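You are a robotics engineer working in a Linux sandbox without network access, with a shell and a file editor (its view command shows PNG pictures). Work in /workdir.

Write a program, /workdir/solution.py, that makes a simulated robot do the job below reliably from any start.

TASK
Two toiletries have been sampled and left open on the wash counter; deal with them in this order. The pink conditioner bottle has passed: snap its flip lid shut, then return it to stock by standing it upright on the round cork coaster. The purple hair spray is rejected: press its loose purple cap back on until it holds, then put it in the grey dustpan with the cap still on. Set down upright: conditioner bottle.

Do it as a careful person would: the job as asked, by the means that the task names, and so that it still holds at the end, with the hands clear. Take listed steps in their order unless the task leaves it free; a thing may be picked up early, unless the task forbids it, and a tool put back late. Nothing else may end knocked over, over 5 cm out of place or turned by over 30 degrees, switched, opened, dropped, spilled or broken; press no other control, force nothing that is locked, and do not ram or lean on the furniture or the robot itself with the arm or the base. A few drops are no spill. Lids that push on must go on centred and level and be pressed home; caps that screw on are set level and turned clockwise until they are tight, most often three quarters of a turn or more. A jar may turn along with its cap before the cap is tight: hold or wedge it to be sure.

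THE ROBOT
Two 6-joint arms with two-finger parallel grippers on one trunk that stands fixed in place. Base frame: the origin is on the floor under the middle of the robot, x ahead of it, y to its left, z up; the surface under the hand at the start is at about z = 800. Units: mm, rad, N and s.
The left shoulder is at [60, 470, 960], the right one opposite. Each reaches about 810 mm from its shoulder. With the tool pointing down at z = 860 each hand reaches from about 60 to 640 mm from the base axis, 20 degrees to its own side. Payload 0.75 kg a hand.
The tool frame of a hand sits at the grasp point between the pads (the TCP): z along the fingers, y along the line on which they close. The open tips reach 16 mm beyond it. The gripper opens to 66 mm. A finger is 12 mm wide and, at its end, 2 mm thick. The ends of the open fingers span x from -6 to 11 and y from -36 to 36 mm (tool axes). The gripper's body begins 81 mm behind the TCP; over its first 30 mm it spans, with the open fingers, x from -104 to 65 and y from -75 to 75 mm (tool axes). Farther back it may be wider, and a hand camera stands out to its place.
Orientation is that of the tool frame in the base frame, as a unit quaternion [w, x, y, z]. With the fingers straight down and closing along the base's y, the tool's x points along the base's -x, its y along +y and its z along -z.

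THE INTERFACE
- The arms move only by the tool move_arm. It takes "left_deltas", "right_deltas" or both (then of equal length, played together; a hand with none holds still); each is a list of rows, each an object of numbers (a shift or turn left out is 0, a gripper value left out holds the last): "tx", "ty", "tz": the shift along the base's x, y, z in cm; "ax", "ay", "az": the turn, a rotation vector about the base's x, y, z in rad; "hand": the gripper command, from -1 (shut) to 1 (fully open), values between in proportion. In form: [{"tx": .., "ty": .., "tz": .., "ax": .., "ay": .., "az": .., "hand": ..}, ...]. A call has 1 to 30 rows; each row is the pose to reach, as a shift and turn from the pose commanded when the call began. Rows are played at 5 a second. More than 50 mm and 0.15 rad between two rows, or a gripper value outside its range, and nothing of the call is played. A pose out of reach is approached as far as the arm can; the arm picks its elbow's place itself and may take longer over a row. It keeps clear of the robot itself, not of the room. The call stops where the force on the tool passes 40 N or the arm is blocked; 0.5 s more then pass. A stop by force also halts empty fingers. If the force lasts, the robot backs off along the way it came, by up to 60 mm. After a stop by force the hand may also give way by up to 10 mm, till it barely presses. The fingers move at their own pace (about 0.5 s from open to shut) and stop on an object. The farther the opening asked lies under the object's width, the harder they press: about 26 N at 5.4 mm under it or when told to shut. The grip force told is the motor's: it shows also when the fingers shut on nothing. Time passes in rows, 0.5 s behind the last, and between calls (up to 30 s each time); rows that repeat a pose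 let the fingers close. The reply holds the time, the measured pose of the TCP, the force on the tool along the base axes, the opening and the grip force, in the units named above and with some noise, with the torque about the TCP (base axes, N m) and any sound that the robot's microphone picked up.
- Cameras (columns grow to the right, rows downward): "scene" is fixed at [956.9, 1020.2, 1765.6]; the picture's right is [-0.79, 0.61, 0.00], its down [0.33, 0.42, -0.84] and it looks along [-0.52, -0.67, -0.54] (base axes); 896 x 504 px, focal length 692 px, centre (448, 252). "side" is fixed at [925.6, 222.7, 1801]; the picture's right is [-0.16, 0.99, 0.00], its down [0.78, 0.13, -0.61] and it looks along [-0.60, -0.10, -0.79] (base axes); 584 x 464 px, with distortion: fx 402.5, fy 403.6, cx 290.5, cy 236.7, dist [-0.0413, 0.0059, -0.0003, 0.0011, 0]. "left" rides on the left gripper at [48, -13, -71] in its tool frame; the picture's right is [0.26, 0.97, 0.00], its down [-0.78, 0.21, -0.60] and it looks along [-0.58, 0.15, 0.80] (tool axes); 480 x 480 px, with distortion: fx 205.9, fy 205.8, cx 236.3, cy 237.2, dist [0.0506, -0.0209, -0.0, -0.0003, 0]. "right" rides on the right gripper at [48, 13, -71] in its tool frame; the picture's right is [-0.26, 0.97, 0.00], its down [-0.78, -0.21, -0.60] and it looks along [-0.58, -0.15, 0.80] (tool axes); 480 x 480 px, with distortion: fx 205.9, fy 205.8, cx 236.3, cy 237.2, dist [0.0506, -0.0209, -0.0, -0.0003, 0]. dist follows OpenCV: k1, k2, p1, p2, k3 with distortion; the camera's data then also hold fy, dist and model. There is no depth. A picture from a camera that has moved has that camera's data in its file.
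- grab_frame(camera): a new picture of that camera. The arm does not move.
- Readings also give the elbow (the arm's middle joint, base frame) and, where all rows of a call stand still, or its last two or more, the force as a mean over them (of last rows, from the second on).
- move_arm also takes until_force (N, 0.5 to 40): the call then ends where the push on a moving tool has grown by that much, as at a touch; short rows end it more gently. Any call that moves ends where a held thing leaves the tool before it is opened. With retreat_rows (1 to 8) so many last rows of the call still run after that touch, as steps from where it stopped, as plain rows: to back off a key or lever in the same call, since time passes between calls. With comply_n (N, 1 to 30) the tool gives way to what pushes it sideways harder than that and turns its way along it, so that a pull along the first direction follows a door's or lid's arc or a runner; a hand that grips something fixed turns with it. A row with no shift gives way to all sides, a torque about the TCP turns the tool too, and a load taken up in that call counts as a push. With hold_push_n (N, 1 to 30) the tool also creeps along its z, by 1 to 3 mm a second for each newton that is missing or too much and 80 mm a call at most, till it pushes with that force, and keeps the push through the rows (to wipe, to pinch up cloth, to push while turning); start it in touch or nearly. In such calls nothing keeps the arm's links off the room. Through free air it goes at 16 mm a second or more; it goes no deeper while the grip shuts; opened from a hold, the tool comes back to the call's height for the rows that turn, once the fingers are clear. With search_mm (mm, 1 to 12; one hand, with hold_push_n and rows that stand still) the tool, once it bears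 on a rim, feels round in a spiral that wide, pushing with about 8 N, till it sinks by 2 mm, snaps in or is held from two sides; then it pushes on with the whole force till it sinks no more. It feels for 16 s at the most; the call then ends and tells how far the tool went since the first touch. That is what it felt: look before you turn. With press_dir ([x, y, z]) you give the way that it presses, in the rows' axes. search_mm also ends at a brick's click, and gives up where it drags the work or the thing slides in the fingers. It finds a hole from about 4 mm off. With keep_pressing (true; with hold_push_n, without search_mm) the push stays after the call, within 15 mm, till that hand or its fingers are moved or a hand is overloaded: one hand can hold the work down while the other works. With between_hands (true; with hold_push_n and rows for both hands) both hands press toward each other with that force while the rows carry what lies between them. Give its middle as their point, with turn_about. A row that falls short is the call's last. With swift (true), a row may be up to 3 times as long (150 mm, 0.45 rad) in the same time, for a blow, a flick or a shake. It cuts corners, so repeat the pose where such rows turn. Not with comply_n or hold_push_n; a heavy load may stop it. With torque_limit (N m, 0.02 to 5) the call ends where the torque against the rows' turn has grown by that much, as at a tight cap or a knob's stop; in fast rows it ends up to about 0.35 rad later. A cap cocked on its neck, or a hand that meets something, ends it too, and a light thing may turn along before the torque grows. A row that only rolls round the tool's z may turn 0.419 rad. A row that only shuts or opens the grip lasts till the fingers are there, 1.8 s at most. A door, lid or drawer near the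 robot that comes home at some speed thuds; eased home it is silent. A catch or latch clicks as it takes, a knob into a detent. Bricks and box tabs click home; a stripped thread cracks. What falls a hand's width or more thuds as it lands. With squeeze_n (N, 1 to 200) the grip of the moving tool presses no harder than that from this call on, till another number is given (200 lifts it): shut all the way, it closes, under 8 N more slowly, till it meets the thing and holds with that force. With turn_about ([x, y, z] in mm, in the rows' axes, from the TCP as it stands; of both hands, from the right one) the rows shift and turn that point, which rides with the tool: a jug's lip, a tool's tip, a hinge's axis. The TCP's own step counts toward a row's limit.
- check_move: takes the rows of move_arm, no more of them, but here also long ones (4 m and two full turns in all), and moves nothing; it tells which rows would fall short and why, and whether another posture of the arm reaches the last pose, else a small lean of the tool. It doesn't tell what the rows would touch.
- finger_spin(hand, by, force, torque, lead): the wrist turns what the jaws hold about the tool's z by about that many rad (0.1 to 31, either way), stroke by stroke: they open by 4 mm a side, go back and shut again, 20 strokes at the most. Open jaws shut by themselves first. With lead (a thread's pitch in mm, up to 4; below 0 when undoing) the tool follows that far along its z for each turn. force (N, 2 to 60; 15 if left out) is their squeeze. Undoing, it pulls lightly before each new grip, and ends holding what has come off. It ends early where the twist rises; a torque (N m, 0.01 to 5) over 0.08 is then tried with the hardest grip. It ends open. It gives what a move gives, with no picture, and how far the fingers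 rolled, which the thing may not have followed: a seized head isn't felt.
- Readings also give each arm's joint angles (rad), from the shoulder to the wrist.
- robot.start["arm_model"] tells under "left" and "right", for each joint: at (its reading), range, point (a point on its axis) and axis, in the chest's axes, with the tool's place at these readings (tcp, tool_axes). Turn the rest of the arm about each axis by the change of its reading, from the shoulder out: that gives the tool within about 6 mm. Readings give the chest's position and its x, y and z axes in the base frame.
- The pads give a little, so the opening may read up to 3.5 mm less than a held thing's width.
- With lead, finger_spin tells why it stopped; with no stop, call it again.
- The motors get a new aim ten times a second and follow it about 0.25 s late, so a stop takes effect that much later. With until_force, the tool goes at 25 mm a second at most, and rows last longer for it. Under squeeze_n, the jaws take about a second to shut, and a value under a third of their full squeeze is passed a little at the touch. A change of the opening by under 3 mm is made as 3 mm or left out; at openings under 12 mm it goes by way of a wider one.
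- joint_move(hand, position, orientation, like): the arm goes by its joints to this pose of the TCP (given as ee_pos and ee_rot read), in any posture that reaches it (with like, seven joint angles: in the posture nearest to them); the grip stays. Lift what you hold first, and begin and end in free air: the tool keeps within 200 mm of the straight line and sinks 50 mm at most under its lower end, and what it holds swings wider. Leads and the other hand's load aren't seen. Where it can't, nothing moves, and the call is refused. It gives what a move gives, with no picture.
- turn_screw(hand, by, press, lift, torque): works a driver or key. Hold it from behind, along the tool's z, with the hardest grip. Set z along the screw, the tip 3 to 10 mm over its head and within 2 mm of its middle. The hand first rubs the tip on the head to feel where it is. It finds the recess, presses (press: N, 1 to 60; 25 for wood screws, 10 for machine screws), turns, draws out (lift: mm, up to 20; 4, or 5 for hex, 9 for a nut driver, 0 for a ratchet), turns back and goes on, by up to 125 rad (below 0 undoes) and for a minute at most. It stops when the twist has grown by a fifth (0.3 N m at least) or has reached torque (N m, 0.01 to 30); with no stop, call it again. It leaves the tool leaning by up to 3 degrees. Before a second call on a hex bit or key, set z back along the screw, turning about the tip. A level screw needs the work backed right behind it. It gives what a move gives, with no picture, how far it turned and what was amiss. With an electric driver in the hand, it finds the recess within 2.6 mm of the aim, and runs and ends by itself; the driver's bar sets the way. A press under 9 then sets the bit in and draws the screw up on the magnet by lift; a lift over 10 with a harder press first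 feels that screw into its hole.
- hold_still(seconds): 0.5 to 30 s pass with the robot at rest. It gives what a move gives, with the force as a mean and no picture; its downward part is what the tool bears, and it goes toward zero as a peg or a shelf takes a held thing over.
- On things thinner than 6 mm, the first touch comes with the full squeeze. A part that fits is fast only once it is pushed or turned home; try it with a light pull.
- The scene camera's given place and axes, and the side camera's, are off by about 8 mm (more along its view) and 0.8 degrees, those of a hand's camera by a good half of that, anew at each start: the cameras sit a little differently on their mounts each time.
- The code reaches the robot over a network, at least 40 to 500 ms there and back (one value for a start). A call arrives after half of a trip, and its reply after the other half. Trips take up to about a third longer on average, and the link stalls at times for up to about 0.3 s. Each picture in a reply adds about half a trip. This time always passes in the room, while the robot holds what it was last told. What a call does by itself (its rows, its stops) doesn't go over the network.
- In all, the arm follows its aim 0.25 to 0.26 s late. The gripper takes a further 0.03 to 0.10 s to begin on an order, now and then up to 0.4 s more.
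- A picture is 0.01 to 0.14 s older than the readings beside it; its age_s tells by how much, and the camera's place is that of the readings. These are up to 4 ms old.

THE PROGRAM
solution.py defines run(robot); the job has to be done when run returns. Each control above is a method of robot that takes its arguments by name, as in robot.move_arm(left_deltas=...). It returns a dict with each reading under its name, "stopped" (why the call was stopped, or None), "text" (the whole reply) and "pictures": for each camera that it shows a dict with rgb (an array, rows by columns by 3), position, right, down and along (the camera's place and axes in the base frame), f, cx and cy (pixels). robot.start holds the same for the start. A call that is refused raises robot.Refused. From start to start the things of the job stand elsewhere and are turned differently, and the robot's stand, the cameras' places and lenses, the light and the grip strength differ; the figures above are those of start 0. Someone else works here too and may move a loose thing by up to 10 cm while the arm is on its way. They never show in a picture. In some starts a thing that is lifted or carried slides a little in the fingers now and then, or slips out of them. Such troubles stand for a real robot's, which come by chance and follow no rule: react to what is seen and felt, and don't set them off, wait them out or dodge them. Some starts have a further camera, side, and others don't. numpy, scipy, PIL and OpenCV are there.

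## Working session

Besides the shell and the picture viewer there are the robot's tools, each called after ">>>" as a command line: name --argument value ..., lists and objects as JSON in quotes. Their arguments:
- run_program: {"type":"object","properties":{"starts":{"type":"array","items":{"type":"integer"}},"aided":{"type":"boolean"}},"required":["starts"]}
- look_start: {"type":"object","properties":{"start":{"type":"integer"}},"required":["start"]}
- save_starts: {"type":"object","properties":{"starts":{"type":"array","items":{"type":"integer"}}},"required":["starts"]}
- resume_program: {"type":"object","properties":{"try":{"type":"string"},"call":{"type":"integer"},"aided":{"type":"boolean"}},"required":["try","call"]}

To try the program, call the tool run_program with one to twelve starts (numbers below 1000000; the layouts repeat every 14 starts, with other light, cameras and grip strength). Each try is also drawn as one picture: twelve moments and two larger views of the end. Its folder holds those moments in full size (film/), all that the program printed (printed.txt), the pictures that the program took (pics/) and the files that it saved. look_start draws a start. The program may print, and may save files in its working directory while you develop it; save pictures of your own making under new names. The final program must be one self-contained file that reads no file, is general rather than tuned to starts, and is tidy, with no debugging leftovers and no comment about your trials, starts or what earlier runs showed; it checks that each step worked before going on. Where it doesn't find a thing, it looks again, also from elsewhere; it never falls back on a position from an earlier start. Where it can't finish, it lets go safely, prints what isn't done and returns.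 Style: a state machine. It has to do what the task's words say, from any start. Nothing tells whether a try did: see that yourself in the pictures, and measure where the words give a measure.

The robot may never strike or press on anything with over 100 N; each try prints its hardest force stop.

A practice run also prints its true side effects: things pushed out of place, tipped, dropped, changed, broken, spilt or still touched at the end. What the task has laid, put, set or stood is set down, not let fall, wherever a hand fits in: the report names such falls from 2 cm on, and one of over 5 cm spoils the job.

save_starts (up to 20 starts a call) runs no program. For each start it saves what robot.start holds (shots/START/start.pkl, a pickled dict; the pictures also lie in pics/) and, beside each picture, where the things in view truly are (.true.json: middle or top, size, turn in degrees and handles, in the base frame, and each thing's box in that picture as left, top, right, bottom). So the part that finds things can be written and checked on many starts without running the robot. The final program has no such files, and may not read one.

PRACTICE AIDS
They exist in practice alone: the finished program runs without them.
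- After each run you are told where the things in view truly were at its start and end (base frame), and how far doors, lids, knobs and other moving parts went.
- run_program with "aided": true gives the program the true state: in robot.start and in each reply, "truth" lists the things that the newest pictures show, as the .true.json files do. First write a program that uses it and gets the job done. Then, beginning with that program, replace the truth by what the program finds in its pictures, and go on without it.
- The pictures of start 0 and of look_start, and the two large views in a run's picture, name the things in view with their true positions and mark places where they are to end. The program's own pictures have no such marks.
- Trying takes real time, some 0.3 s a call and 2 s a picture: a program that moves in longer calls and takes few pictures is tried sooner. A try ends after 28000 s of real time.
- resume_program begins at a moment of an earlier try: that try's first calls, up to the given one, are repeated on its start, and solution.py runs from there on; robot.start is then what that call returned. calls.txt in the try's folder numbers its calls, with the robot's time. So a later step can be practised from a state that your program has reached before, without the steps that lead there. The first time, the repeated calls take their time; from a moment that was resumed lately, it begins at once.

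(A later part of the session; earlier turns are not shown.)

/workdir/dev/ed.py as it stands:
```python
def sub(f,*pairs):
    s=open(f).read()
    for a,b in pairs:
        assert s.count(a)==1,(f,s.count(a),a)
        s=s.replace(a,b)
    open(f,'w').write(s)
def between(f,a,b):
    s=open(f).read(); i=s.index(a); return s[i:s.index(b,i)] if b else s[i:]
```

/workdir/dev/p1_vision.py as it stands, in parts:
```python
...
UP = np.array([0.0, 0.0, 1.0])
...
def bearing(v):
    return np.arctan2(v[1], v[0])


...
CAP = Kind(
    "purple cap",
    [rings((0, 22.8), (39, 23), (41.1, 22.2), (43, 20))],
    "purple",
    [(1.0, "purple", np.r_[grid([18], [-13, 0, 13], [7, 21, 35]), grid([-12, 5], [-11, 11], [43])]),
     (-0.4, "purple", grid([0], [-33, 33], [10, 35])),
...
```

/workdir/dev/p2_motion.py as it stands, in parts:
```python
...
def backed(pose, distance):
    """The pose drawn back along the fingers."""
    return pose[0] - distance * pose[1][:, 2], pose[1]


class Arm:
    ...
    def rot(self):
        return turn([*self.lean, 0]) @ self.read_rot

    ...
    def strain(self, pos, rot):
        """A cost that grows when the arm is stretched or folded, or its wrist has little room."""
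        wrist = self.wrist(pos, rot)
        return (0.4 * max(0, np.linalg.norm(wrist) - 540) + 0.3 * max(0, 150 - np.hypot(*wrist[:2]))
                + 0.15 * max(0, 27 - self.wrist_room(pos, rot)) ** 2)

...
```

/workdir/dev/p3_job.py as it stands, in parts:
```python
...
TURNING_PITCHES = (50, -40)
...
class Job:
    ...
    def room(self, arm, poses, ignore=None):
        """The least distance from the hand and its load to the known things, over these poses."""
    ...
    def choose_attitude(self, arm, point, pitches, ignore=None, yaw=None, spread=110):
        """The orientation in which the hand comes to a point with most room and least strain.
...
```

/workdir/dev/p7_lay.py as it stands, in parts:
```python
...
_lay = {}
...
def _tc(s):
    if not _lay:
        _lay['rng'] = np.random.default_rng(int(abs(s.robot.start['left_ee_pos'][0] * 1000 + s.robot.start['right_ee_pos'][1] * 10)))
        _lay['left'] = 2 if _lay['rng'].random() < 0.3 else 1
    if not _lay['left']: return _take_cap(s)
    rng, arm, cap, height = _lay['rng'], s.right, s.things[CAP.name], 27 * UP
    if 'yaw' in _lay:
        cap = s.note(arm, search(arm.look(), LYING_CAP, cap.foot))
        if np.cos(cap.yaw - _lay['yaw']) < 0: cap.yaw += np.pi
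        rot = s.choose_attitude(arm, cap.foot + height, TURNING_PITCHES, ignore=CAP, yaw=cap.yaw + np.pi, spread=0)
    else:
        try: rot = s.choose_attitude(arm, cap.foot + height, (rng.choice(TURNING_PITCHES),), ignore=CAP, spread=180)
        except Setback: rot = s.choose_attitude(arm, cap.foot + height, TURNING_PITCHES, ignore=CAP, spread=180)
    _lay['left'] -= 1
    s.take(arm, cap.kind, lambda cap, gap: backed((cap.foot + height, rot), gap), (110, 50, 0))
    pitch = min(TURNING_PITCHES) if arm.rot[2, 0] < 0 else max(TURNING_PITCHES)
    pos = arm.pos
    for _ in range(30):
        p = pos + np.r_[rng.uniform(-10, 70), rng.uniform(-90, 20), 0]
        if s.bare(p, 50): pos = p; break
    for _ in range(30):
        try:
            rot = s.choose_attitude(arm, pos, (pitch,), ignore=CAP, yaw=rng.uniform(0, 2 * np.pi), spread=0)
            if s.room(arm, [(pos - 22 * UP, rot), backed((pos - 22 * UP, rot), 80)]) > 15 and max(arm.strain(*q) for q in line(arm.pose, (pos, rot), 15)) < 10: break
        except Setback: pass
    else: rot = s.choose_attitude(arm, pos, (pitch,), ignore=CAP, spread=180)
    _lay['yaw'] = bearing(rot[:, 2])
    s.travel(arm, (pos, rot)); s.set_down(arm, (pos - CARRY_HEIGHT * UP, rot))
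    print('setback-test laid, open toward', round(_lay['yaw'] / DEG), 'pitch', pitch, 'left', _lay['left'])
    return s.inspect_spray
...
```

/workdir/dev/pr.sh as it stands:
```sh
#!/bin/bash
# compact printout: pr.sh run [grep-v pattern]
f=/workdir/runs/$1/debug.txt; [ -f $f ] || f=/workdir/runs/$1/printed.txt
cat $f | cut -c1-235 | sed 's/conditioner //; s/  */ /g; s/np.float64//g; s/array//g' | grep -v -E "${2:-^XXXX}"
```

```bash
cd /workdir; for r in 4300 4306; do dev/pr.sh 025_start$r | cut -c1-200 | sed -n '/laid/,$p' | head -22; done;  dev/pr.sh 025_start4302 | cut -c1-200 | sed -n '/laid/,/fit_cap/p'
```

```text
setback-test laid, open toward 19 pitch -40 left 1
inspect_spray
 39 r move [ 5.1 -72.1 148.9] to [ 307.8 -240.2 1032.3] yaw 1 pitch 20 err [ 2.4 0.5 -0. ] [-0.5 0. 0.2] F [1.2, 1.5, -9.1] op 65.9 t 56.4
 40 r move [ -0.3 -34.1 69.6] to [ 307.5 -274.3 1101.9] yaw 38 pitch 15 err [ 0.9 -0.6 1.9] [-0.2 -0.1 -0.1] F [0.8, 1.3, -9.4] op 65.9 t 59.1
 41 see hair spray [ 442.5 -166.9 799.2] yaw 0 lid 0.0 lean [-1.5 -2.8] fit 0.83 col 0.81 true [ 442. -159. 877.] err [ 0.5 -7.9 -0.8] tilt 0
 42 r move [ 24.9 248.8 -1.1] to [ 332.4 -25.5 1100.8] yaw 57 pitch 16 err [-0.1 1.6 0.8] [ 0.5 -0.3 -0.8] F [-11.8, -20.6, -13.8] op 65.9 t 62.0
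 43 see dustpan [426.9 124.1 796.4] yaw 88 lid 0.0 lean [ 0. -3.4] fit 0.79 col 0.98 true [420. 130. 805.] err [ 6.9 -5.9 -3.6] tilt None
 46 r move [-103.4 -256.5 -0.4] to [ 229. -282. 1100.4] yaw 50 pitch 15 err [-0. 1.3 0.4] [0.1 0.7 0.3] F [7.1, 8.6, 5.6] op 65.9 t 66.5
 47 see purple cap/lying [ 351. -139.3 800.3] yaw 22 lid 0.0 lean [ 0. -3.4] fit 0.84 col 1.00 true [ 346. -138. 824.] err [ 5. -1.3 -2.2] tilt 90
take_cap
 48 see purple cap/lying [ 350.7 -139.5 801.2] yaw 22 lid 0.0 lean [ 0. -3.4] fit 0.85 col 1.00 true [ 346. -138. 824.] err [ 4.7 -1.5 -1.3] tilt 90
setback: the right hand cannot get there
inspect_spray
 49 r move [78.8 6.9 -1.8] to [ 307.8 -275.1 1098.6] yaw 38 pitch 14 err [-1.5 -2.6 -1.4] [-0.6 0.4 0.3] F [-9.6, -6.1, -7.7] op 65.9 t 68.8
 50 see hair spray [ 445.8 -164.6 799.3] yaw 0 lid 0.0 lean [-1.1 -3.2] fit 0.84 col 0.79 true [ 442. -159. 877.] err [ 3.8 -5.6 -0.7] tilt 0
 51 r move [ 27.1 250.1 0.5] to [ 334.9 -25. 1099.1] yaw 58 pitch 16 err [ 1.7 2.6 -0.9] [ 0.8 -0.5 -0.7] F [-12.9, -22.4, -14.2] op 65.9 t 71.8
 52 see dustpan [424.9 123.4 795.5] yaw 88 lid 0.0 lean [-0.2 -3.1] fit 0.80 col 0.98 true [420. 130. 805.] err [ 4.9 -6.6 -4.5] tilt None
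 53 r move [ -97.2 -244.4 3.4] to [ 237.7 -269.4 1102.5] yaw 49 pitch 15 err [-0.7 -2.3 2.5] [-0.1 0.2 0.3] F [6.6, 9.8, 7.2] op 65.9 t 74.7
 54 see purple cap/lying [ 350.3 -138.9 796.5] yaw 25 lid 0.0 lean [-0.2 -3.1] fit 0.84 col 1.00 true [ 346. -138. 824.] err [ 4.3 -0.9 -6. ] tilt 90
take_cap
 55 see purple cap/lying [ 346.4 -143.6 804.8] yaw 24 lid 0.0 lean [-0.2 -3.1] fit 0.83 col 1.00 true [ 346. -138. 824.] err [ 0.4 -5.6 2.3] tilt 90
setback: the right hand cannot get there
setback-test laid, open toward -38 pitch 50 left 1
inspect_spray
 42 r move [ -40.8 -196.6 232.6] to [ 251. -425.9 1099.9] yaw 11 pitch 15 err [ 3. -3.2 -0.1] [-0.9 -0.4 0.1] F [-4.3, -1.1, -8.3] op 65.8 t 66.0
 43 see hair spray [ 401.1 -380.2 794.8] yaw 0 lid 0.0 lean [-2.3 4.2] fit 0.83 col 0.81 true [ 414. -394. 877.] err [-12.9 13.8 -5.2] tilt 0
 44 r move [ 1.8 229.3 -1.2] to [ 252.8 -196.6 1098.7] yaw 56 pitch 15 err [-1.7 0. -1.3] [-0.1 0.5 -0.2] F [-5.0, -8.7, -5.5] op 65.8 t 69.0
 45 see dustpan [351.5 -58.6 802.2] yaw 92 lid 0.0 lean [-2.8 0.2] fit 0.75 col 0.98 true [370. -70. 805.] err [-18.5 11.4 2.2] tilt None
 48 r move [ -50.3 -179.5 1.9] to [ 202.5 -376.1 1100.6] yaw 34 pitch 16 err [0.7 0.1 0.6] [ 0.1 -0.5 0.7] F [6.3, 5.0, 6.7] op 65.8 t 73.5
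 49 see purple cap/lying [ 357. -252.8 794.9] yaw 147 lid 0.0 lean [-2.8 0.2] fit 0.85 col 1.00 true [ 354. -271. 824.] err [ 3. 18.2 -7.6] tilt 90
take_cap
 50 see purple cap/lying [ 357.4 -252.1 794.1] yaw 147 lid 0.0 lean [-2.8 0.2] fit 0.85 col 1.00 true [ 354. -271. 824.] err [ 3.4 18.9 -8.4] tilt 90
setback: the right hand cannot get there
inspect_spray
 51 r move [ 31.7 -48.3 1.5] to [ 234.2 -424.4 1102.1] yaw 15 pitch 15 err [-2.5 -0.9 2.1] [0. 0.1 0.1] F [-6.7, -0.6, -6.4] op 65.8 t 76.7
 52 see hair spray [ 410.4 -380.3 804.1] yaw 0 lid 0.0 lean [-2.2 1.5] fit 0.85 col 0.92 true [ 414. -394. 877.] err [-3.6 13.7 4.1] tilt 0
 53 r move [ 20.4 225.8 -3.4] to [ 254.6 -198.6 1098.7] yaw 55 pitch 15 err [ 1.3 -1.3 -1.3] [ 0.1 0.2 -0.5] F [-5.9, -8.4, -5.7] op 65.8 t 79.7
 54 see dustpan [352.6 -58.5 802.8] yaw 92 lid 0.0 lean [-2.8 0.1] fit 0.77 col 0.98 true [370. -70. 805.] err [-17.4 11.5 2.8] tilt None
 55 r move [ -32.8 -153.2 1.3] to [ 221.8 -351.8 1100. ] yaw 35 pitch 15 err [1.5 0.8 0. ] [-0.2 -0.1 -0.3] F [6.5, 7.0, 5.5] op 65.8 t 82.4
 56 see purple cap/lying [ 355. -255.4 796.5] yaw 146 lid 0.0 lean [-2.8 0.1] fit 0.85 col 0.99 true [ 354. -271. 824.] err [ 1. 15.6 -6. ] tilt 90
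take_cap
 57 see purple cap/lying [ 354.6 -255.7 797.3] yaw 146 lid 0.0 lean [-2.8 0.1] fit 0.85 col 0.99 true [ 354. -271. 824.] err [ 0.6 15.3 -5.2] tilt 90
setback: the right hand cannot get there
inspect_spray
setback-test laid, open toward 139 pitch 50 left 0
inspect_spray
 38 r move [-191.8 36.4 226.3] to [ 278.3 -309.2 1103.2] yaw 37 pitch 15 err [-1.4 1.3 3.2] [0.2 0. 0.3] F [1.4, -1.5, -9.0] op 65.9 t 63.0
 mount right [ 0.5 -2.9 -1.8] 0.81
 39 see hair spray [ 415.9 -210.3 798.9] yaw 0 lid 0.0 lean [ 1.4 -0.2] fit 0.80 col 0.66 true [ 418. -204. 877.] err [-2.1 -6.3 -1.1] tilt 0
 40 r move [ 37.4 159. -5.1] to [ 315.7 -150.2 1098.1] yaw 49 pitch 15 err [ 0.5 2.2 -1.9] [-0.2 -0.2 -0.6] F [-7.9, -11.2, -10.9] op 65.9 t 65.6
 41 see dustpan [421.9 -20.5 798.5] yaw 90 lid 0.0 lean [ 2.2 -0.4] fit 0.79 col 0.92 true [420. -20. 805.] err [ 1.9 -0.5 -1.5] tilt None
 44 r move [ -51. -220.5 3.7] to [ 264.7 -370.7 1101.8] yaw 26 pitch 15 err [-0.8 -0.6 1.8] [ 0.1 -0.4 0.4] F [6.5, 4.8, 6.7] op 65.9 t 70.3
 45 see purple cap/lying [ 420.5 -298.1 792.3] yaw 315 lid 0.0 lean [ 2.2 -0.4] fit 0.86 col 0.98 true [ 419. -300. 824.] err [ 1.5 1.9 -10.2] tilt 90
take_cap
 47 r move [ 122.7 -2.2 -204.9] to [ 387.4 -372.9 896.9] yaw 65 pitch 44 err [-0.9 -4. -0.2] [-0.7 0.4 -0.2] F [-11.2, 2.7, -0.1] op 65.9 t 74.0
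 48 see purple cap/lying [ 415.3 -293.3 800. ] yaw -33 lid 0.0 lean [-0.6 -4.5] fit 0.80 col 0.94 true [ 419. -300. 824.] err [-3.7 6.7 -2.5] tilt 90
take_cap
setback: the right hand cannot get there
inspect_spray
 49 r move [-107.5 65.3 202.8] to [ 279.9 -307.6 1099.7] yaw 38 pitch 16 err [ 1.3 2.9 -0.3] [ 0.6 -0.3 0.2] F [-7.0, -5.4, -9.4] op 65.9 t 77.5
 50 see hair spray [ 422.1 -207.5 797.7] yaw 0 lid 0.0 lean [ 1.7 -1.6] fit 0.80 col 0.64 true [ 418. -204. 877.] err [ 4.1 -3.5 -2.3] tilt 0
 51 r move [ 34.9 155.8 0. ] to [ 314.8 -151.8 1099.7] yaw 50 pitch 15 err [-0.5 1.1 -0.3] [-0.3 -0.1 -0.4] F [-9.0, -11.5, -10.6] op 65.9 t 79.9
 52 see dustpan [422.4 -20.2 798.7] yaw 90 lid 0.0 lean [ 2.3 -0.5] fit 0.78 col 0.92 true [420. -20. 805.] err [ 2.4 -0.2 -1.3] tilt None
 53 r move [ -51.8 -217. 4.2] to [ 263. -368.8 1103.9] yaw 27 pitch 15 err [-0.1 0.2 3.9] [ 0.2 -0.3 0.4] F [6.7, 5.6, 7.2] op 65.9 t 82.8
 54 see purple cap/lying [ 421.5 -298.3 792.4] yaw 315 lid 0.0 lean [ 2.3 -0.5] fit 0.86 col 0.99 true [ 419. -300. 824.] err [ 2.5 1.7 -10.1] tilt 90
take_cap
 56 r move [ 153.3 -2.7 -203.4] to [ 416.3 -371.5 900.5] yaw 85 pitch 40 err [ 0.5 -2.7 -3.1] [-0.2 -0. -0.3] F [-12.5, 2.6, -2.1] op 65.9 t 87.1
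 57 see purple cap/lying [ 414.3 -295.2 798.6] yaw 138 lid 0.0 lean [ 1.1 -2.5] fit 0.81 col 0.98 true [ 419. -300. 824.] err [-4.7 4.8 -3.9] tilt 90
take_cap
 59 r move [42.3 21.7 6.4] to [ 458.6 -349.8 906.9] yaw 133 pitch 30 err [ 2.5 -1.2 -1. ] [-0. -1.1 -0.1] F [-18.1, -1.4, -1.4] op 65.9 t 93.3
 60 r move [8.4 6.6 2.1] to [ 467. -343.2 909. ] yaw 138 pitch 40 err [ 0.1 -0.9 -0.9] [ 0. -0. -0.2] F [-20.1, -1.3, -0.3] op 65.9 t 95.3
 61 see purple cap/lying [ 417.2 -301.4 795.6] yaw 137 lid 0.0 lean [ 1. -2.6] fit 0.82 col 1.00 true [ 419. -300. 824.] err [-1.8 -1.4 -6.9] tilt 90
 62 r move [ 2.3 -4.9 -1.8] to [ 469.3 -348.1 907.2] yaw 137 pitch 40 err [-0.5 0.5 0.4] [ 0.1 0.1 -0.7] F [-20.8, -0.1, -1.0] op 65.9 t 97.1
 mount right [ 1.2 -1.6 -2.6] 0.81
 63 see purple cap/lying [ 418.2 -301.1 796.2] yaw 137 lid 0.0 lean [ 0.6 -2.8] fit 0.84 col 0.99 true [ 419. -300. 824.] err [-0.8 -1.1 -6.3] tilt 90
 64 r move [-34.7 24.5 -46. ] to [ 434.6 -323.6 861.2] yaw 140 pitch 41 err [-7.5 -1.1 -0.3] [-0.3 1.2 0.6] F [5.2, -1.1, 4.8] op 65.9 t 99.2
 65 see purple cap/lying [ 417.9 -300.5 797.3] yaw 137 lid 0.0 lean [-0. -3.7] fit 0.80 col 0.99 true [ 419. -300. 824.] err [-1.1 -0.5 -5.2] tilt 90
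 66 r move [-17.3 22.4 -39.1] to [ 417.3 -301.2 822.1] yaw 138 pitch 40 err [-0.6 -0.7 -2.2] [ 0. 0.4 -0.2] F [4.7, -1.0, 4.8] op 65.9 t 101.1
 67 see purple cap/lying [ 416.6 -299.3 798.8] yaw 137 lid 0.0 lean [ 0.9 -3.6] fit 0.84 col 0.95 true [ 419. -300. 824.] err [-2.4 0.7 -3.7] tilt 90
 68 grip (0,) {} 44.2
 69 r move [ 7.5 2.7 28.9] to [ 424.1 -297.3 850.5] yaw 135 pitch 40 err [7.5 2.7 6.9] [ 0.5 -1.9 -0.2] F [-2.4, -0.9, -8.8] op 44.2 t 104.6
 70 held purple cap/lying [ 424. -296.3 827.8] yaw 137 lid 0.0 lean [ 0.6 -1.1] fit 0.85 col 0.92 in hand [-14.6 0.6 17.4] d [ 0.1 0.2 -0.1] true [ 426. -296. 854.] err [-2. -0.3 -4.7] tilt 89
turn_cap
 72 r move [-4.4 -1.6 57.1] to [ 419.7 -298.9 907.6] yaw 57 pitch 35 err [-4.4 -1.6 -2.9] [-1. 1. -0.6] F [12.8, 4.7, -1.9] op 44.2 t 110.3
 73 r move [ 3. 2.2 -58.1] to [ 422.7 -296.7 849.5] yaw 56 pitch 50 err [-1.4 0.6 -1. ] [0.2 0.2 0.5] F [3.1, 0.4, 5.4] op 44.2 t 112.7
 74 r press [ 0.2 -0.4 -23.3] to [ 422.9 -297.1 826.2] yaw 55 pitch 50 err [-1.2 0.2 -2.3] [-0.2 -0.1 -0.1] F [0.8, -0.6, 4.8] op 44.2 t 114.8
 75 r press [ 2.8 -0.3 -3.2] to [ 425.7 -297.4 823. ] yaw 55 pitch 50 err [ 1.6 -0.1 0.5] [-0.2 -0.4 -0.4] F [-11.4, -1.0, 7.7] op 44.2 t 115.8
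 76 r press [ 4.5 0.4 -0.1] to [ 430.2 -297. 822.9] yaw 54 pitch 51 err [6.1 0.3 6.4] [ 0.3 -1.5 -0.5] F [-11.9, -3.2, 14.8] op 44.2 t 117.0
 77 r move [ 3.2 -0.2 0.7] to [ 433.4 -297.2 823.6] yaw 53 pitch 51 err [ 3.2 -0.2 0.7] [-0.1 -0.7 -0.5] F [-8.5, -2.7, 4.2] op 44.2 t 117.8
 78 grip (66.0,) {} 65.9
 79 r move [-38.5 -48.4 50.7] to [ 395.1 -345.3 874.5] yaw 53 pitch 51 err [-1.1 1.6 0.7] [-0.1 -0.2 0.2] F [12.9, 1.6, -6.6] op 65.9 t 121.5
inspect_spray
 80 r move [-110.9 40.2 224.7] to [ 284.2 -305.1 1099.2] yaw 38 pitch 15 err [-0.3 2.1 -0.8] [0.4 0.2 0.5] F [-7.6, -6.8, -8.6] op 65.9 t 124.1
 mount right [ 0. -3.2 -1.6] 0.82
 81 see hair spray [ 421.8 -207.9 797.8] yaw 0 lid 0.0 lean [ 1.7 -1.3] fit 0.80 col 0.64 true [ 418. -204. 877.] err [ 3.8 -3.9 -2.2] tilt 0
 82 r move [ 31.7 153.7 -0.2] to [ 315.9 -151.4 1099. ] yaw 51 pitch 15 err [ 0.2 1.2 -1. ] [-0.2 0.2 -0.4] F [-8.7, -11.6, -10.0] op 65.9 t 126.5
 83 see dustpan [424.1 -20.5 799. ] yaw 90 lid 0.0 lean [ 2.2 -0.8] fit 0.80 col 0.92 true [420. -20. 805.] err [ 4.1 -0.5 -1. ] tilt None
 86 r move [ -35.8 -220. 2.7] to [ 280.1 -371.4 1101.7] yaw 23 pitch 15 err [0.6 0.7 1.7] [-0.2 -0.3 0.1] F [8.7, 6.1, 5.8] op 65.9 t 131.0
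 87 see purple cap [ 433.8 -306.5 795.7] yaw 0 lid 0.0 lean [ 2.2 -0.8] fit 0.87 col 0.96 true [ 432. -306. 821.] err [ 1.8 -0.5 -3.8] tilt 0
take_cap
 89 r move [ 147.6 -7.6 -196.1] to [ 427.7 -379. 905.6] yaw 84 pitch 40 err [ 1.8 -2.2 -1.4] [-0.1 0.3 -0.3] F [-12.6, 2.1, -0.6] op 65.9 t 135.4
 90 see purple cap [ 426.2 -299.2 799.1] yaw 0 lid 0.0 lean [ 2.3 -1.3] fit 0.82 col 0.82 true [ 432. -306. 821.] err [-5.8 6.8 -0.4] tilt 0
 91 r move [-9.8 9.1 7.3] to [ 417.9 -369.9 912.9] yaw 84 pitch 40 err [-0.5 -0.4 2.5] [ 0.1 -0.3 0.4] F [13.4, -2.1, -4.5] op 65.9 t 137.4
 92 see purple cap [ 427.1 -298.9 798.9] yaw 0 lid 0.0 lean [ 2.1 -1.6] fit 0.84 col 0.82 true [ 432. -306. 821.] err [-4.9 7.1 -0.6] tilt 0
 93 r move [ 2. 39.4 -52.6] to [ 419.9 -330.5 860.3] yaw 85 pitch 40 err [-3.6 0.3 -3.9] [0.2 0.6 0.2] F [3.4, -1.5, 5.2] op 65.9 t 139.8
 94 see purple cap [ 427.8 -299.3 798.7] yaw 0 lid 0.0 lean [ 2.1 -1.6] fit 0.82 col 1.00 true [ 432. -306. 821.] err [-4.2 6.7 -0.8] tilt 0
 95 r move [ 9.6 31.7 -34.7] to [ 429.5 -298.8 825.6] yaw 83 pitch 40 err [ 1.7 0.5 -0.1] [-0.2 -0.1 -0.1] F [-12.0, -2.8, 4.4] op 65.9 t 141.7
 96 see purple cap [ 428.9 -300. 798.3] yaw 0 lid 0.0 lean [ 1.2 -1.5] fit 0.83 col 0.97 true [ 432. -306. 821.] err [-3.1 6. -1.2] tilt 0
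 97 grip (0,) {} 44.2
 98 r move [ 2.7 0.5 26.3] to [ 433.7 -297.6 852. ] yaw 82 pitch 39 err [2.7 0.5 4.3] [ 0.1 -1. -0.1] F [-1.9, -0.3, -9.3] op 44.2 t 145.2
 99 held purple cap [ 432.6 -299.1 824.8] yaw -0 lid 0.0 lean [-1.6 0.7] fit 0.83 col 1.00 in hand [17.3 0.7 21. ] d [-1.6 -1.4 1.1] true [ 435. -305. 849.] err [-2.4 5.9 -2.7] tilt 2
fit_cap
```

```bash
cd /workdir/dev; python3 - <<'EOF'
from ed import *
sub('p7_lay.py',
("_lay['left'] = 2 if _lay['rng'].random() < 0.3 else 1","_lay['left'] = 2"),
("(rng.choice(TURNING_PITCHES),)","(50,)"),
("            if s.room(arm, [(pos - 22","            if _lay['left']:\n                load, arm.load = arm.load, None\n                try: back = s.choose_attitude(arm, pos - 22 * UP, (50,), ignore=CAP, yaw=bearing(rot[:, 2]) + np.pi, spread=0)\n                finally: arm.load = load\n                if arm.strain(pos - 22 * UP, back) > 3 or s.room(arm, [backed((pos - 22 * UP, back), g) for g in (0, 50, 110)]) < 15: continue\n            if s.room(arm, [(pos - 22"),
("    for _ in range(30):\n        try:","    for _ in range(90):\n        try:"))
EOF
cd ..; cat dev/p1_vision.py dev/p2_motion.py dev/p3_job.py dev/p4_debug.py dev/p7_lay.py > solution.py; python3 -c "import solution"; rm -rf __pycache__
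```

```text
(no output)
```

>>> run_program --starts '[4310,4311,4313,4315]' --aided true

```text
start 4310: the program ran to its end; ended at 110 s after 149 calls; force stops 0; side effects: none; picture: runs/026_start4310/film.png
truly, at the start (base frame, mm): conditioner bottle flip lid middle [515.0, 170.0, 1012.0], turned to 120.0 degrees (shut 0.0, open 150.0); conditioner bottle middle [480.0, 170.0, 897.0], turned -90.0 degrees; coaster middle [300.0, 220.0, 803.0], turned -90.0 degrees; hair spray can middle [377.0, -263.0, 877.0], turned 76.0 degrees; dustpan top [370.0, 30.0, 805.0], turned -90.0 degrees; lid middle [290.0, -180.0, 821.0], turned -90.0 degrees; dustpan middle [370.0, 68.0, 832.0], turned -90.0 degrees
truly, at the end (base frame, mm): conditioner bottle flip lid middle [515.0, 170.0, 1012.0], turned to 120.0 degrees (shut 0.0, open 150.0); conditioner bottle middle [480.0, 170.0, 897.0], turned -90.0 degrees; coaster middle [300.0, 220.0, 803.0], turned -90.0 degrees; hair spray can middle [377.0, -263.0, 877.0], turned 76.0 degrees; dustpan top [370.0, 30.0, 805.0], turned -90.0 degrees; lid middle [362.0, -190.0, 824.0], turned 33.0 degrees; dustpan middle [370.0, 68.0, 832.0], turned -90.0 degrees
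truly, parts that move: conditioner bottle flip lid turns from 0 (shut) to 150 (open) degrees: 120 at the start, 120 to 120 on the way, 120 at the end; top left vanity drawer slides from 0 (shut) to 465 (open) mm: 0 at the start, 0 to 0 on the way, 0 at the end
setback-test laid, open toward -57 pitch -40 left 1
setback: the right hand cannot get there
setback: the right hand cannot get there
setback: the right hand cannot get there
setback: the right hand cannot get there
setback: the right hand cannot get there
setback: the right hand cannot get there
Not done: cap the hair spray; put the hair spray in the dustpan
calls 149 clock 110.2 real 183

start 4311: the program ran to its end; ended at 132 s after 150 calls; force stops 0; side effects: none; picture: runs/026_start4311/film.png
truly, at the start (base frame, mm): conditioner bottle flip lid middle [515.0, 120.0, 1012.0], turned to 120.0 degrees (shut 0.0, open 150.0); conditioner bottle middle [480.0, 120.0, 897.0], turned -90.0 degrees; coaster middle [300.0, 170.0, 803.0], turned -90.0 degrees; hair spray can middle [352.0, -313.0, 877.0], turned -155.0 degrees; dustpan top [370.0, -20.0, 805.0], turned -90.0 degrees; lid middle [290.0, -230.0, 821.0], turned -90.0 degrees; dustpan middle [370.0, 18.0, 832.0], turned -90.0 degrees
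truly, at the end (base frame, mm): conditioner bottle flip lid middle [515.0, 120.0, 1012.0], turned to 120.0 degrees (shut 0.0, open 150.0); conditioner bottle middle [480.0, 120.0, 897.0], turned -90.0 degrees; coaster middle [300.0, 170.0, 803.0], turned -90.0 degrees; hair spray can middle [352.0, -313.0, 877.0], turned -155.0 degrees; dustpan top [370.0, -20.0, 805.0], turned -90.0 degrees; lid middle [321.0, -237.0, 824.0], turned 71.0 degrees; dustpan middle [370.0, 18.0, 832.0], turned -90.0 degrees
truly, parts that move: conditioner bottle flip lid turns from 0 (shut) to 150 (open) degrees: 120 at the start, 120 to 120 on the way, 120 at the end; top left vanity drawer slides from 0 (shut) to 465 (open) mm: 0 at the start, 0 to 0 on the way, 0 at the end
setback-test laid, open toward -17 pitch -40 left 1
setback: the right hand cannot get there
setback: the right hand cannot get there
setback: the right hand cannot get there
setback: the right hand cannot get there
setback: the right hand cannot get there
setback: the right hand cannot get there
Not done: cap the hair spray; put the hair spray in the dustpan
calls 150 clock 132.3 real 210

start 4313: the program ran to its end; ended at 248 s after 168 calls; force stops 0; side effects: none; picture: runs/026_start4313/film.png
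truly, at the start (base frame, mm): conditioner bottle flip lid middle [515.0, 70.0, 1012.0], turned to 120.0 degrees (shut 0.0, open 150.0); conditioner bottle middle [480.0, 70.0, 897.0], turned -90.0 degrees; coaster middle [300.0, 120.0, 803.0], turned -90.0 degrees; hair spray can middle [295.0, -378.0, 877.0], turned 127.0 degrees; dustpan top [370.0, -70.0, 805.0], turned -90.0 degrees; lid middle [290.0, -280.0, 821.0], turned -90.0 degrees; dustpan middle [370.0, -32.0, 832.0], turned -90.0 degrees
truly, at the end (base frame, mm): conditioner bottle flip lid middle [515.0, 70.0, 1012.0], turned to 120.0 degrees (shut 0.0, open 150.0); conditioner bottle middle [480.0, 70.0, 897.0], turned -90.0 degrees; coaster middle [300.0, 120.0, 803.0], turned -90.0 degrees; hair spray can middle [295.0, -378.0, 877.0], turned 127.0 degrees; dustpan top [370.0, -70.0, 805.0], turned -90.0 degrees; lid middle [367.0, -306.0, 824.0], turned -6.0 degrees; dustpan middle [370.0, -32.0, 832.0], turned -90.0 degrees
truly, parts that move: conditioner bottle flip lid turns from 0 (shut) to 150 (open) degrees: 120 at the start, 120 to 120 on the way, 120 at the end; top left vanity drawer slides from 0 (shut) to 465 (open) mm: 0 at the start, 0 to 0 on the way, 0 at the end; second left vanity drawer slides from 0 (shut) to 465 (open) mm: 0 at the start, 0 to 0 on the way, 0 at the end; pop-up plug slides from 0 (shut) to 11 (open) mm: -0 at the start, -0 to -0 on the way, -0 at the end
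setback-test laid, open toward 170 pitch -40 left 1
setback: the right hand fell short
setback-test laid, open toward 165 pitch -40 left 0
setback: the right hand fell short
setback: the right hand cannot get there
setback: the right hand cannot get there
setback: the right hand cannot get there
setback: the right hand cannot get there
Not done: cap the hair spray; put the hair spray in the dustpan
calls 168 clock 248.0 real 339

start 4315: the program ran to its end; ended at 441 s after 423 calls; force stops 0; side effects: none; picture: runs/026_start4315/film.png
truly, at the start (base frame, mm): conditioner bottle flip lid middle [515.0, 70.0, 1012.0], turned to 120.0 degrees (shut 0.0, open 150.0); conditioner bottle middle [480.0, 70.0, 897.0], turned -90.0 degrees; coaster middle [300.0, 120.0, 803.0], turned -90.0 degrees; hair spray can middle [417.0, -340.0, 877.0], turned 152.0 degrees; dustpan top [370.0, -70.0, 805.0], turned -90.0 degrees; lid middle [290.0, -280.0, 821.0], turned -90.0 degrees; dustpan middle [370.0, -32.0, 832.0], turned -90.0 degrees
truly, at the end (base frame, mm): conditioner bottle flip lid middle [515.0, 70.0, 1012.0], turned to 120.0 degrees (shut 0.0, open 150.0); conditioner bottle middle [480.0, 70.0, 897.0], turned -90.0 degrees; coaster middle [300.0, 120.0, 803.0], turned -90.0 degrees; hair spray can middle [420.0, -340.0, 877.0], turned 152.0 degrees; dustpan top [370.0, -70.0, 805.0], turned -90.0 degrees; lid middle [320.0, -279.0, 821.0], turned 121.0 degrees; dustpan middle [370.0, -32.0, 832.0], turned -90.0 degrees
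truly, parts that move: conditioner bottle flip lid turns from 0 (shut) to 150 (open) degrees: 120 at the start, 120 to 120 on the way, 120 at the end; top left vanity drawer slides from 0 (shut) to 465 (open) mm: 0 at the start, 0 to 0 on the way, 0 at the end; pop-up plug slides from 0 (shut) to 11 (open) mm: -0 at the start, -0 to -0 on the way, -0 at the end
setback-test laid, open toward -109 pitch -40 left 1
setback-test laid, open toward -78 pitch -40 left 0
setback: the hand does not settle at the hair spray
setback: the hand does not settle at the hair spray
setback: the hand does not settle at the hair spray
setback: the hand does not settle at the hair spray
setback: the hand does not settle at the hair spray
setback: the hand does not settle at the hair spray
Not done: cap the hair spray; put the hair spray in the dustpan
calls 423 clock 440.9 real 714
```

```bash
cd /workdir; dev/pr.sh 026_start4315 | cut -c1-200 | sed -n '/left 0/,$p' | head -50; dev/pr.sh 026_start4313 | cut -c1-200 | sed -n '/left 0/,$p' | head -32
```

```text
setback-test laid, open toward -78 pitch -40 left 0
inspect_spray
 111 r move [ -74. -146. 223.6] to [ 254.1 -398.3 1100.3] yaw 21 pitch 15 err [-0.4 -2.4 0.3] [-0.1 0.4 0.5] F [3.0, 1.8, -7.7] op 66.0 t 98.4
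 112 see hair spray [ 422.7 -331.9 802.4] yaw 0 lid 0.0 lean [-4.5 -2.4] fit 0.83 col 0.87 true [ 417. -340. 877.] err [5.7 8.1 2.4] tilt 0
 113 r move [ 7.4 193.5 -2.8] to [ 261.5 -204.8 1097.5] yaw 53 pitch 14 err [-1.4 -1. -2.5] [-0.2 0.7 -1. ] F [-6.2, -8.4, -6.8] op 66.0 t 100.8
 114 see dustpan [361.7 -67.3 802.2] yaw 90 lid 0.0 lean [-3.3 -2.5] fit 0.77 col 0.93 true [370. -70. 805.] err [-8.3 2.7 2.2] tilt None
 117 r move [ -53.8 -178.7 3.6] to [ 207.7 -383.5 1101.1] yaw 29 pitch 16 err [1.2 0.3 1.1] [ 0. -0.8 0.2] F [7.3, 4.2, 5.8] op 66.0 t 104.6
 118 see purple cap/upturned [ 347.9 -289.4 799. ] yaw 0 lid 0.0 lean [-3.3 -2.5] fit 0.86 col 0.97 true [ 344. -303. 821.] err [ 3.9 13.6 -0.5] tilt 180
take_cap
 120 r move [ 59.6 89.8 -198.5] to [ 267.3 -293.7 902.6] yaw 2 pitch 45 err [-2.9 -1.5 -1.1] [-0.1 0.5 -0. ] F [0.5, 0.5, 6.1] op 66.0 t 107.6
 121 see purple cap [ 344.8 -314.1 796.8] yaw 0 lid 0.0 lean [-0.6 -1.7] fit 0.83 col 0.60 true [ 344. -303. 821.] err [ 0.8 -11.1 -2.7] tilt 180
 122 r move [ -0.5 -20.9 -2. ] to [ 266.8 -314.6 900.6] yaw 3 pitch 45 err [-0.2 2.3 -1. ] [ 0.4 -0.1 0.1] F [5.2, 11.0, -4.5] op 66.0 t 109.3
 123 see purple cap [ 345.9 -313.3 796.8] yaw 0 lid 0.0 lean [ 0.2 -1.4] fit 0.82 col 0.77 true [ 344. -303. 821.] err [ 1.9 -10.3 -2.7] tilt 180
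 124 r move [ 45. -0.6 -40.6] to [ 311.8 -315.2 860. ] yaw 2 pitch 45 err [ 1.2 -0.6 0.8] [-0.6 -0.1 0.4] F [-7.6, -6.7, 4.7] op 66.0 t 111.4
 125 see purple cap [ 349.9 -313.9 800. ] yaw 0 lid 0.0 lean [ 0.1 -1.7] fit 0.68 col 0.97 true [ 344. -303. 821.] err [ 5.9 -10.9 0.5] tilt 180
 126 r move [ 37.6 0.2 -32.2] to [ 349.4 -315. 827.8] yaw 2 pitch 45 err [-0.5 -1.1 0.8] [ 0.2 -0.2 -0.2] F [-8.4, -5.0, 5.6] op 66.0 t 113.3
 127 see purple cap [ 349. -313.3 799.8] yaw 0 lid 0.0 lean [-0.6 0.5] fit 0.75 col 0.81 true [ 344. -303. 821.] err [ 5. -10.3 0.3] tilt 180
 128 grip (0,) {} 44.8
 129 r move [ 1.1 0. 21.6] to [ 351.7 -314.5 849. ] yaw 1 pitch 43 err [ 1.1 0. -0.4] [0.1 0.1 0. ] F [-1.3, 1.5, -11.3] op 44.8 t 116.6
 130 held purple cap [ 354.7 -314.9 821.2] yaw 0 lid 0.0 lean [-1.4 0.3] fit 0.82 col 0.91 in hand [16.8 0.1 22.4] d [-3.2 -1.4 3.3] true [ 347. -304. 844.] err [ 7.7 -10.9 -1.3] tilt 180
fit_cap
 132 r move [ 1.8 67.6 169.3] to [ 353.5 -246.9 1018.3] yaw -0 pitch 43 err [ 0. 0.5 -1.9] [0.1 0.1 0.2] F [2.5, 2.0, -9.2] op 44.4 t 119.6
 133 held purple cap [ 353.8 -247.1 990.4] yaw -1 lid 0.0 lean [0.3 0.5] fit 0.81 col 0.95 in hand [18.8 -0.1 20.7] d [ 2. -0.2 -1.7] true [ 352. -241. 1016.] err [ 1.8 -6.1 -4.1] tilt 176
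 133 see hair spray [ 407.9 -346.3 794.1] yaw 0 lid 0.0 lean [-1.5 -1.7] fit 0.78 col 0.86 true [ 417. -340. 877.] err [-9.1 -6.3 -5.9] tilt 0
 134 r move [-12.4 -17.7 -7. ] to [ 341.1 -264.6 1011.3] yaw -1 pitch 43 err [-0.2 -2.6 -0.7] [-0.9 0.1 -0.8] F [5.4, 11.8, 1.7] op 44.0 t 121.3
 135 held purple cap [ 341.9 -264.9 982.8] yaw -2 lid 0.0 lean [ 0.1 -1.6] fit 0.80 col 0.93 in hand [18.8 -0.5 21.5] d [-0. -0.4 0.8] true [ 340. -260. 1008.] err [ 1.9 -4.9 -3.7] tilt 178
 135 see hair spray [ 409.4 -346.8 794.1] yaw 0 lid 0.0 lean [-1.6 -2. ] fit 0.79 col 0.84 true [ 417. -340. 877.] err [-7.6 -6.8 -5.9] tilt 0
 136 r move [ 66.4 -82.6 -24.5] to [ 407.5 -347.2 986.8] yaw 2 pitch 42 err [-1.1 -0.7 -1.9] [0.1 0.4 0.2] F [-3.4, 1.2, 5.2] op 44.0 t 124.2
 137 held purple cap [ 407.8 -347.6 958.2] yaw -1 lid 0.0 lean [-1.5 -2.4] fit 0.82 col 0.90 in hand [19.2 -0.7 21.2] d [ 0.4 -0.2 -0.3] true [ 404. -342. 981.] err [ 3.8 -5.6 -1.3] tilt 178
 137 see hair spray [ 417.1 -345.9 797.5] yaw 0 lid 0.0 lean [-2.9 -2. ] fit 0.78 col 0.96 true [ 417. -340. 877.] err [ 0.1 -5.9 -2.5] tilt 0
 138 r move [10.4 1.2 6. ] to [ 417.9 -346. 992.8] yaw 2 pitch 43 err [ 1. -0.5 0.8] [0.2 0.1 0. ] F [-11.8, -3.3, -2.1] op 44.0 t 125.7
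 139 held purple cap [ 418.7 -345.9 964.9] yaw -1 lid 0.0 lean [-3.3 -3.1] fit 0.83 col 0.84 in hand [18.7 -0.1 20.7] d [-0.5 0.7 -0.4] true [ 414. -340. 987.] err [ 4.7 -5.9 -0.6] tilt 178
 139 see hair spray [ 416.8 -345.2 798.9] yaw 0 lid 0.0 lean [-3. -1.8] fit 0.80 col 0.89 true [ 417. -340. 877.] err [-0.2 -5.2 -1.1] tilt 0
 140 r move [ 0. 1.8 -11.4] to [ 417.9 -344.2 981.4] yaw 2 pitch 44 err [1.9 1.1 4.6] [ 0.1 -0.6 0.4] F [2.6, 1.2, 12.5] op 44.4 t 127.0
 141 held purple cap [ 418.2 -344.6 953.1] yaw -1 lid 0.0 lean [-3.1 0. ] fit 0.82 col 0.89 in hand [18.9 -0.5 21. ] d [ 0.1 -0.5 0.3] true [ 414. -337. 976.] err [ 4.2 -7.6 -1.4] tilt 180
 141 see hair spray [ 420.3 -344.9 798.2] yaw 0 lid 0.0 lean [-2.3 -2.8] fit 0.77 col 0.98 true [ 418. -339. 877.] err [ 2.3 -5.9 -1.8] tilt 1
 142 r move [4.3 0.3 0.1] to [ 422.2 -343.9 981.5] yaw 2 pitch 44 err [2.2 0.7 5. ] [ 0.5 -1.2 -0.1] F [-9.8, -4.5, 3.7] op 44.0 t 128.1
 143 held purple cap [ 422.4 -344. 953.1] yaw -1 lid 0.0 lean [-2.8 -1.4] fit 0.82 col 0.93 in hand [19. -0.3 21.1] d [0.1 0.2 0.1] true [ 418. -338. 976.] err [ 4.4 -6. -1.4] tilt 179
 143 see hair spray [ 424. -344.8 798.3] yaw 0 lid 0.0 lean [-2.5 -4.1] fit 0.78 col 0.97 true [ 420. -339. 878.] err [ 4. -5.8 -2.7] tilt 2
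 144 r move [ 2.9 -0.3 0.4] to [ 425.1 -344.2 981.9] yaw 2 pitch 43 err [1.3 0.5 5.2] [ 0.3 -0.9 0.2] F [-11.5, -3.5, 6.3] op 44.0 t 129.2
 145 held purple cap [ 425.5 -344.2 953.1] yaw -1 lid 0.0 lean [-2.8 -3.1] fit 0.82 col 0.87 in hand [19.1 -0.2 21.5] d [0.1 0.1 0.4] true [ 421. -338. 976.] err [ 4.5 -6.2 -1.4] tilt 177
 145 see hair spray [ 426.5 -345.3 798.2] yaw 0 lid 0.0 lean [-3.1 -4.9] fit 0.77 col 0.97 true [ 421. -340. 878.] err [ 5.5 -5.3 -2.8] tilt 2
 146 r move [ 2.1 -0.2 0.1] to [ 427.2 -344.4 982. ] yaw 2 pitch 43 err [1.1 0.9 5. ] [ 0.4 -0.6 0.2] F [-12.0, -3.6, 11.2] op 44.4 t 130.5
 147 held purple cap [ 427.8 -344.4 953.4] yaw -1 lid 0.0 lean [-3.2 -4.2] fit 0.82 col 0.87 in hand [18.8 -0.3 21.5] d [-0.3 -0.1 -0. ] true [ 423. -339. 976.] err [ 4.8 -5.4 -1.1] tilt 176
 147 see hair spray [ 428. -345.5 798.3] yaw 0 lid 0.0 lean [-3.3 -5.4] fit 0.77 col 0.96 true [ 421. -340. 878.] err [ 7. -5.5 -2.7] tilt 3
 148 r move [ 1.7 -0.7 -0.3] to [ 428.9 -345.1 981.7] yaw 2 pitch 43 err [1.5 0.4 4.9] [ 0.1 -0.9 0.1] F [-12.4, -1.4, 15.6] op 44.4 t 131.8
setback: the hand does not settle at the hair spray
 149 r move [-4.5 -2. 2.5] to [ 424.4 -347.1 984.2] yaw 1 pitch 40 err [ -4.5 -2. -17.5] [-0.4 3. -0.7] F [0.9, 1.5, -9.3] op 44.4 t 133.2
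 150 r move [ -78.6 32. -114.9] to [ 345.8 -315.1 869.3] yaw 1 pitch 42 err [-2.6 -1.8 -1. ] [-0.2 0.3 -0.7] F [0.1, 1.7, 5.3] op 44.0 t 136.5
 151 r press [4.2 1.6 1.7] to [ 350. -313.5 871. ] yaw 2 pitch 43 err [ 1.6 -0.2 0.7] [-0.2 -0.3 0.3] F [-8.8, -5.1, 1.5] op 44.0 t 137.7
setback-test laid, open toward 165 pitch -40 left 0
inspect_spray
 91 r move [ 1. 0.1 174.4] to [ 414.9 -318.1 1052.1] yaw 162 pitch 39 err [196.8 89.4 -47.9] [ -1.2 55.1 -33. ] F [-19.0, -5.6, -8.6] op 66.0 t 110.7
setback: the right hand fell short
inspect_spray
 92 r move [-190.5 -89.3 39.7] to [ 224.4 -407.4 1091.8] yaw 22 pitch 13 err [ 6.3 0.1 -8.2] [-0.4 1.8 -0.9] F [8.3, 2.0, 9.9] op 66.0 t 114.2
 93 see hair spray [ 299.1 -375. 800.8] yaw 0 lid 0.0 lean [ 3.5 -0.8] fit 0.78 col 0.73 true [ 295. -378. 877.] err [4.1 3. 0.8] tilt 0
 94 r move [ 37.8 209.5 5.7] to [ 262.2 -197.9 1097.5] yaw 52 pitch 14 err [ 0.3 -2.6 -2.5] [-0.7 0.1 -0.2] F [-6.9, -10.7, -8.7] op 66.0 t 117.2
 95 see dustpan [364.7 -57.7 803.4] yaw 95 lid 0.0 lean [3.3 0.9] fit 0.78 col 0.97 true [370. -70. 805.] err [-5.3 12.3 3.4] tilt None
 98 r move [ -53.9 -181.7 5.7] to [ 208.3 -379.6 1103.2] yaw 31 pitch 16 err [1.5 2.8 3.2] [ 0.6 -0.7 0. ] F [6.0, 6.6, 8.8] op 66.0 t 122.1
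 99 see purple cap/upturned [ 360.2 -290. 794.1] yaw 0 lid 0.0 lean [3.3 0.9] fit 0.86 col 0.97 true [ 360. -300. 821.] err [ 0.2 10. -5.4] tilt 180
take_cap
 101 r move [ 137.6 168. -207.5] to [ 345.9 -211.6 895.7] yaw -78 pitch 44 err [ 0.5 2.1 -3.2] [0.5 0.2 0.9] F [-10.0, -15.9, 0.1] op 66.0 t 128.4
 102 see purple cap/upturned [ 373. -298.6 803. ] yaw 0 lid 0.0 lean [ 3.7 -1. ] fit 0.74 col 0.53 true [ 360. -300. 821.] err [13. 1.4 3.5] tilt 180
take_cap
 check right hand would fall short: row 1, 2, 3 (row 1: joint 6 at its end (1 is at the shoulder); short by 24.0 mm and 2.443 rad; another posture of the arm reaches the last pose)
 105 r move [-2.5 -7.8 7. ] to [ 343.4 -219.4 902.7] yaw -72 pitch 50 err [-2.5 -0.6 2. ] [ 0.2 -0. -0.7] F [10.6, 15.6, -5.7] op 66.0 t 131.1
 106 see purple cap/upturned [ 372.5 -298.3 804.6] yaw 0 lid 0.0 lean [ 3.4 -1.5] fit 0.72 col 0.49 true [ 360. -300. 821.] err [12.5 1.7 5.1] tilt 180
 107 r move [ 2.6 1.1 -2.6] to [ 346. -218.3 900.1] yaw -71 pitch 51 err [ 0.5 0.2 -2.2] [-0.4 -0.3 -0.2] F [-10.0, -13.0, 2.5] op 66.0 t 133.1
 108 see purple cap/upturned [ 372.8 -297.4 804.4] yaw 0 lid 0.0 lean [ 3.9 -1.7] fit 0.73 col 0.70 true [ 360. -300. 821.] err [12.8 2.6 4.9] tilt 180
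 109 r move [ 11.5 -46.5 -39.4] to [ 357.5 -264.8 860.7] yaw -72 pitch 50 err [-3.1 -3.7 -2.8] [-0.7 1. 0.5] F [3.0, 4.7, 4.8] op 66.0 t 135.6
 110 see purple cap/upturned [ 370.6 -297.9 806.1] yaw 0 lid 0.0 lean [ 3.5 -2. ] fit 0.65 col 0.57 true [ 360. -300. 821.] err [10.6 2.1 6.6] tilt 180
 111 r move [ 12.2 -33.8 -28.3] to [ 369.7 -298.6 832.4] yaw -72 pitch 51 err [-0.9 -0.7 -0.7] [-0.7 0.3 -0.4] F [1.5, 5.1, 4.9] op 66.0 t 137.7
 112 see purple cap/upturned [ 367.8 -298.1 807.1] yaw 0 lid 0.0 lean [ 4.5 -1.7] fit 0.83 col 0.89 true [ 360. -300. 821.] err [7.8 1.9 7.6] tilt 180
 113 grip (0,) {} 43.7
 114 r move [ 2.2 0.2 21.7] to [ 372.4 -300.1 852.7] yaw -71 pitch 49 err [ 2.2 0.2 -0.3] [ 0.7 -0.7 0.2] F [8.5, 10.1, -8.3] op 43.7 t 141.5
 115 held purple cap/upturned [ 372. -298.8 829.3] yaw 0 lid 0.0 lean [ 3.4 -2. ] fit 0.76 col 0.94 in hand [18.9 -0. 14. ] d [-1.1 1.4 0.6] true [ 365. -299. 844.] err [7. 0.2 6.8] tilt 179
turn_cap
 117 r move [ 1.3 1.3 -0.9] to [ 373.7 -298.8 851.8] yaw -79 pitch 36 err [ 1.3 1.3 -0.9] [ 0.2 -0.5 0.4] F [-11.5, -11.8, 2.5] op 43.7 t 147.5
 118 r move [-0.9 -0.6 1.1] to [ 372.8 -299.4 852.9] yaw -91 pitch 40 err [0.4 0.7 0.2] [ 0.3 -0.3 -0.2] F [-12.6, -11.0, 2.2] op 43.7 t 150.6
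 119 r press [ -4.4 -5.4 -22.6] to [ 368.4 -304.8 830.3] yaw -93 pitch 41 err [-4. -4.7 -0.4] [-0.7 1. -0.1] F [3.6, 3.6, 5.2] op 43.7 t 152.7
 120 r press [ 2.8 3.5 -4.4] to [ 371.2 -301.3 825.9] yaw -92 pitch 40 err [-1.2 -1.2 1.2] [-0.4 0.5 0.3] F [-11.1, -11.1, 4.3] op 43.7 t 154.2
```

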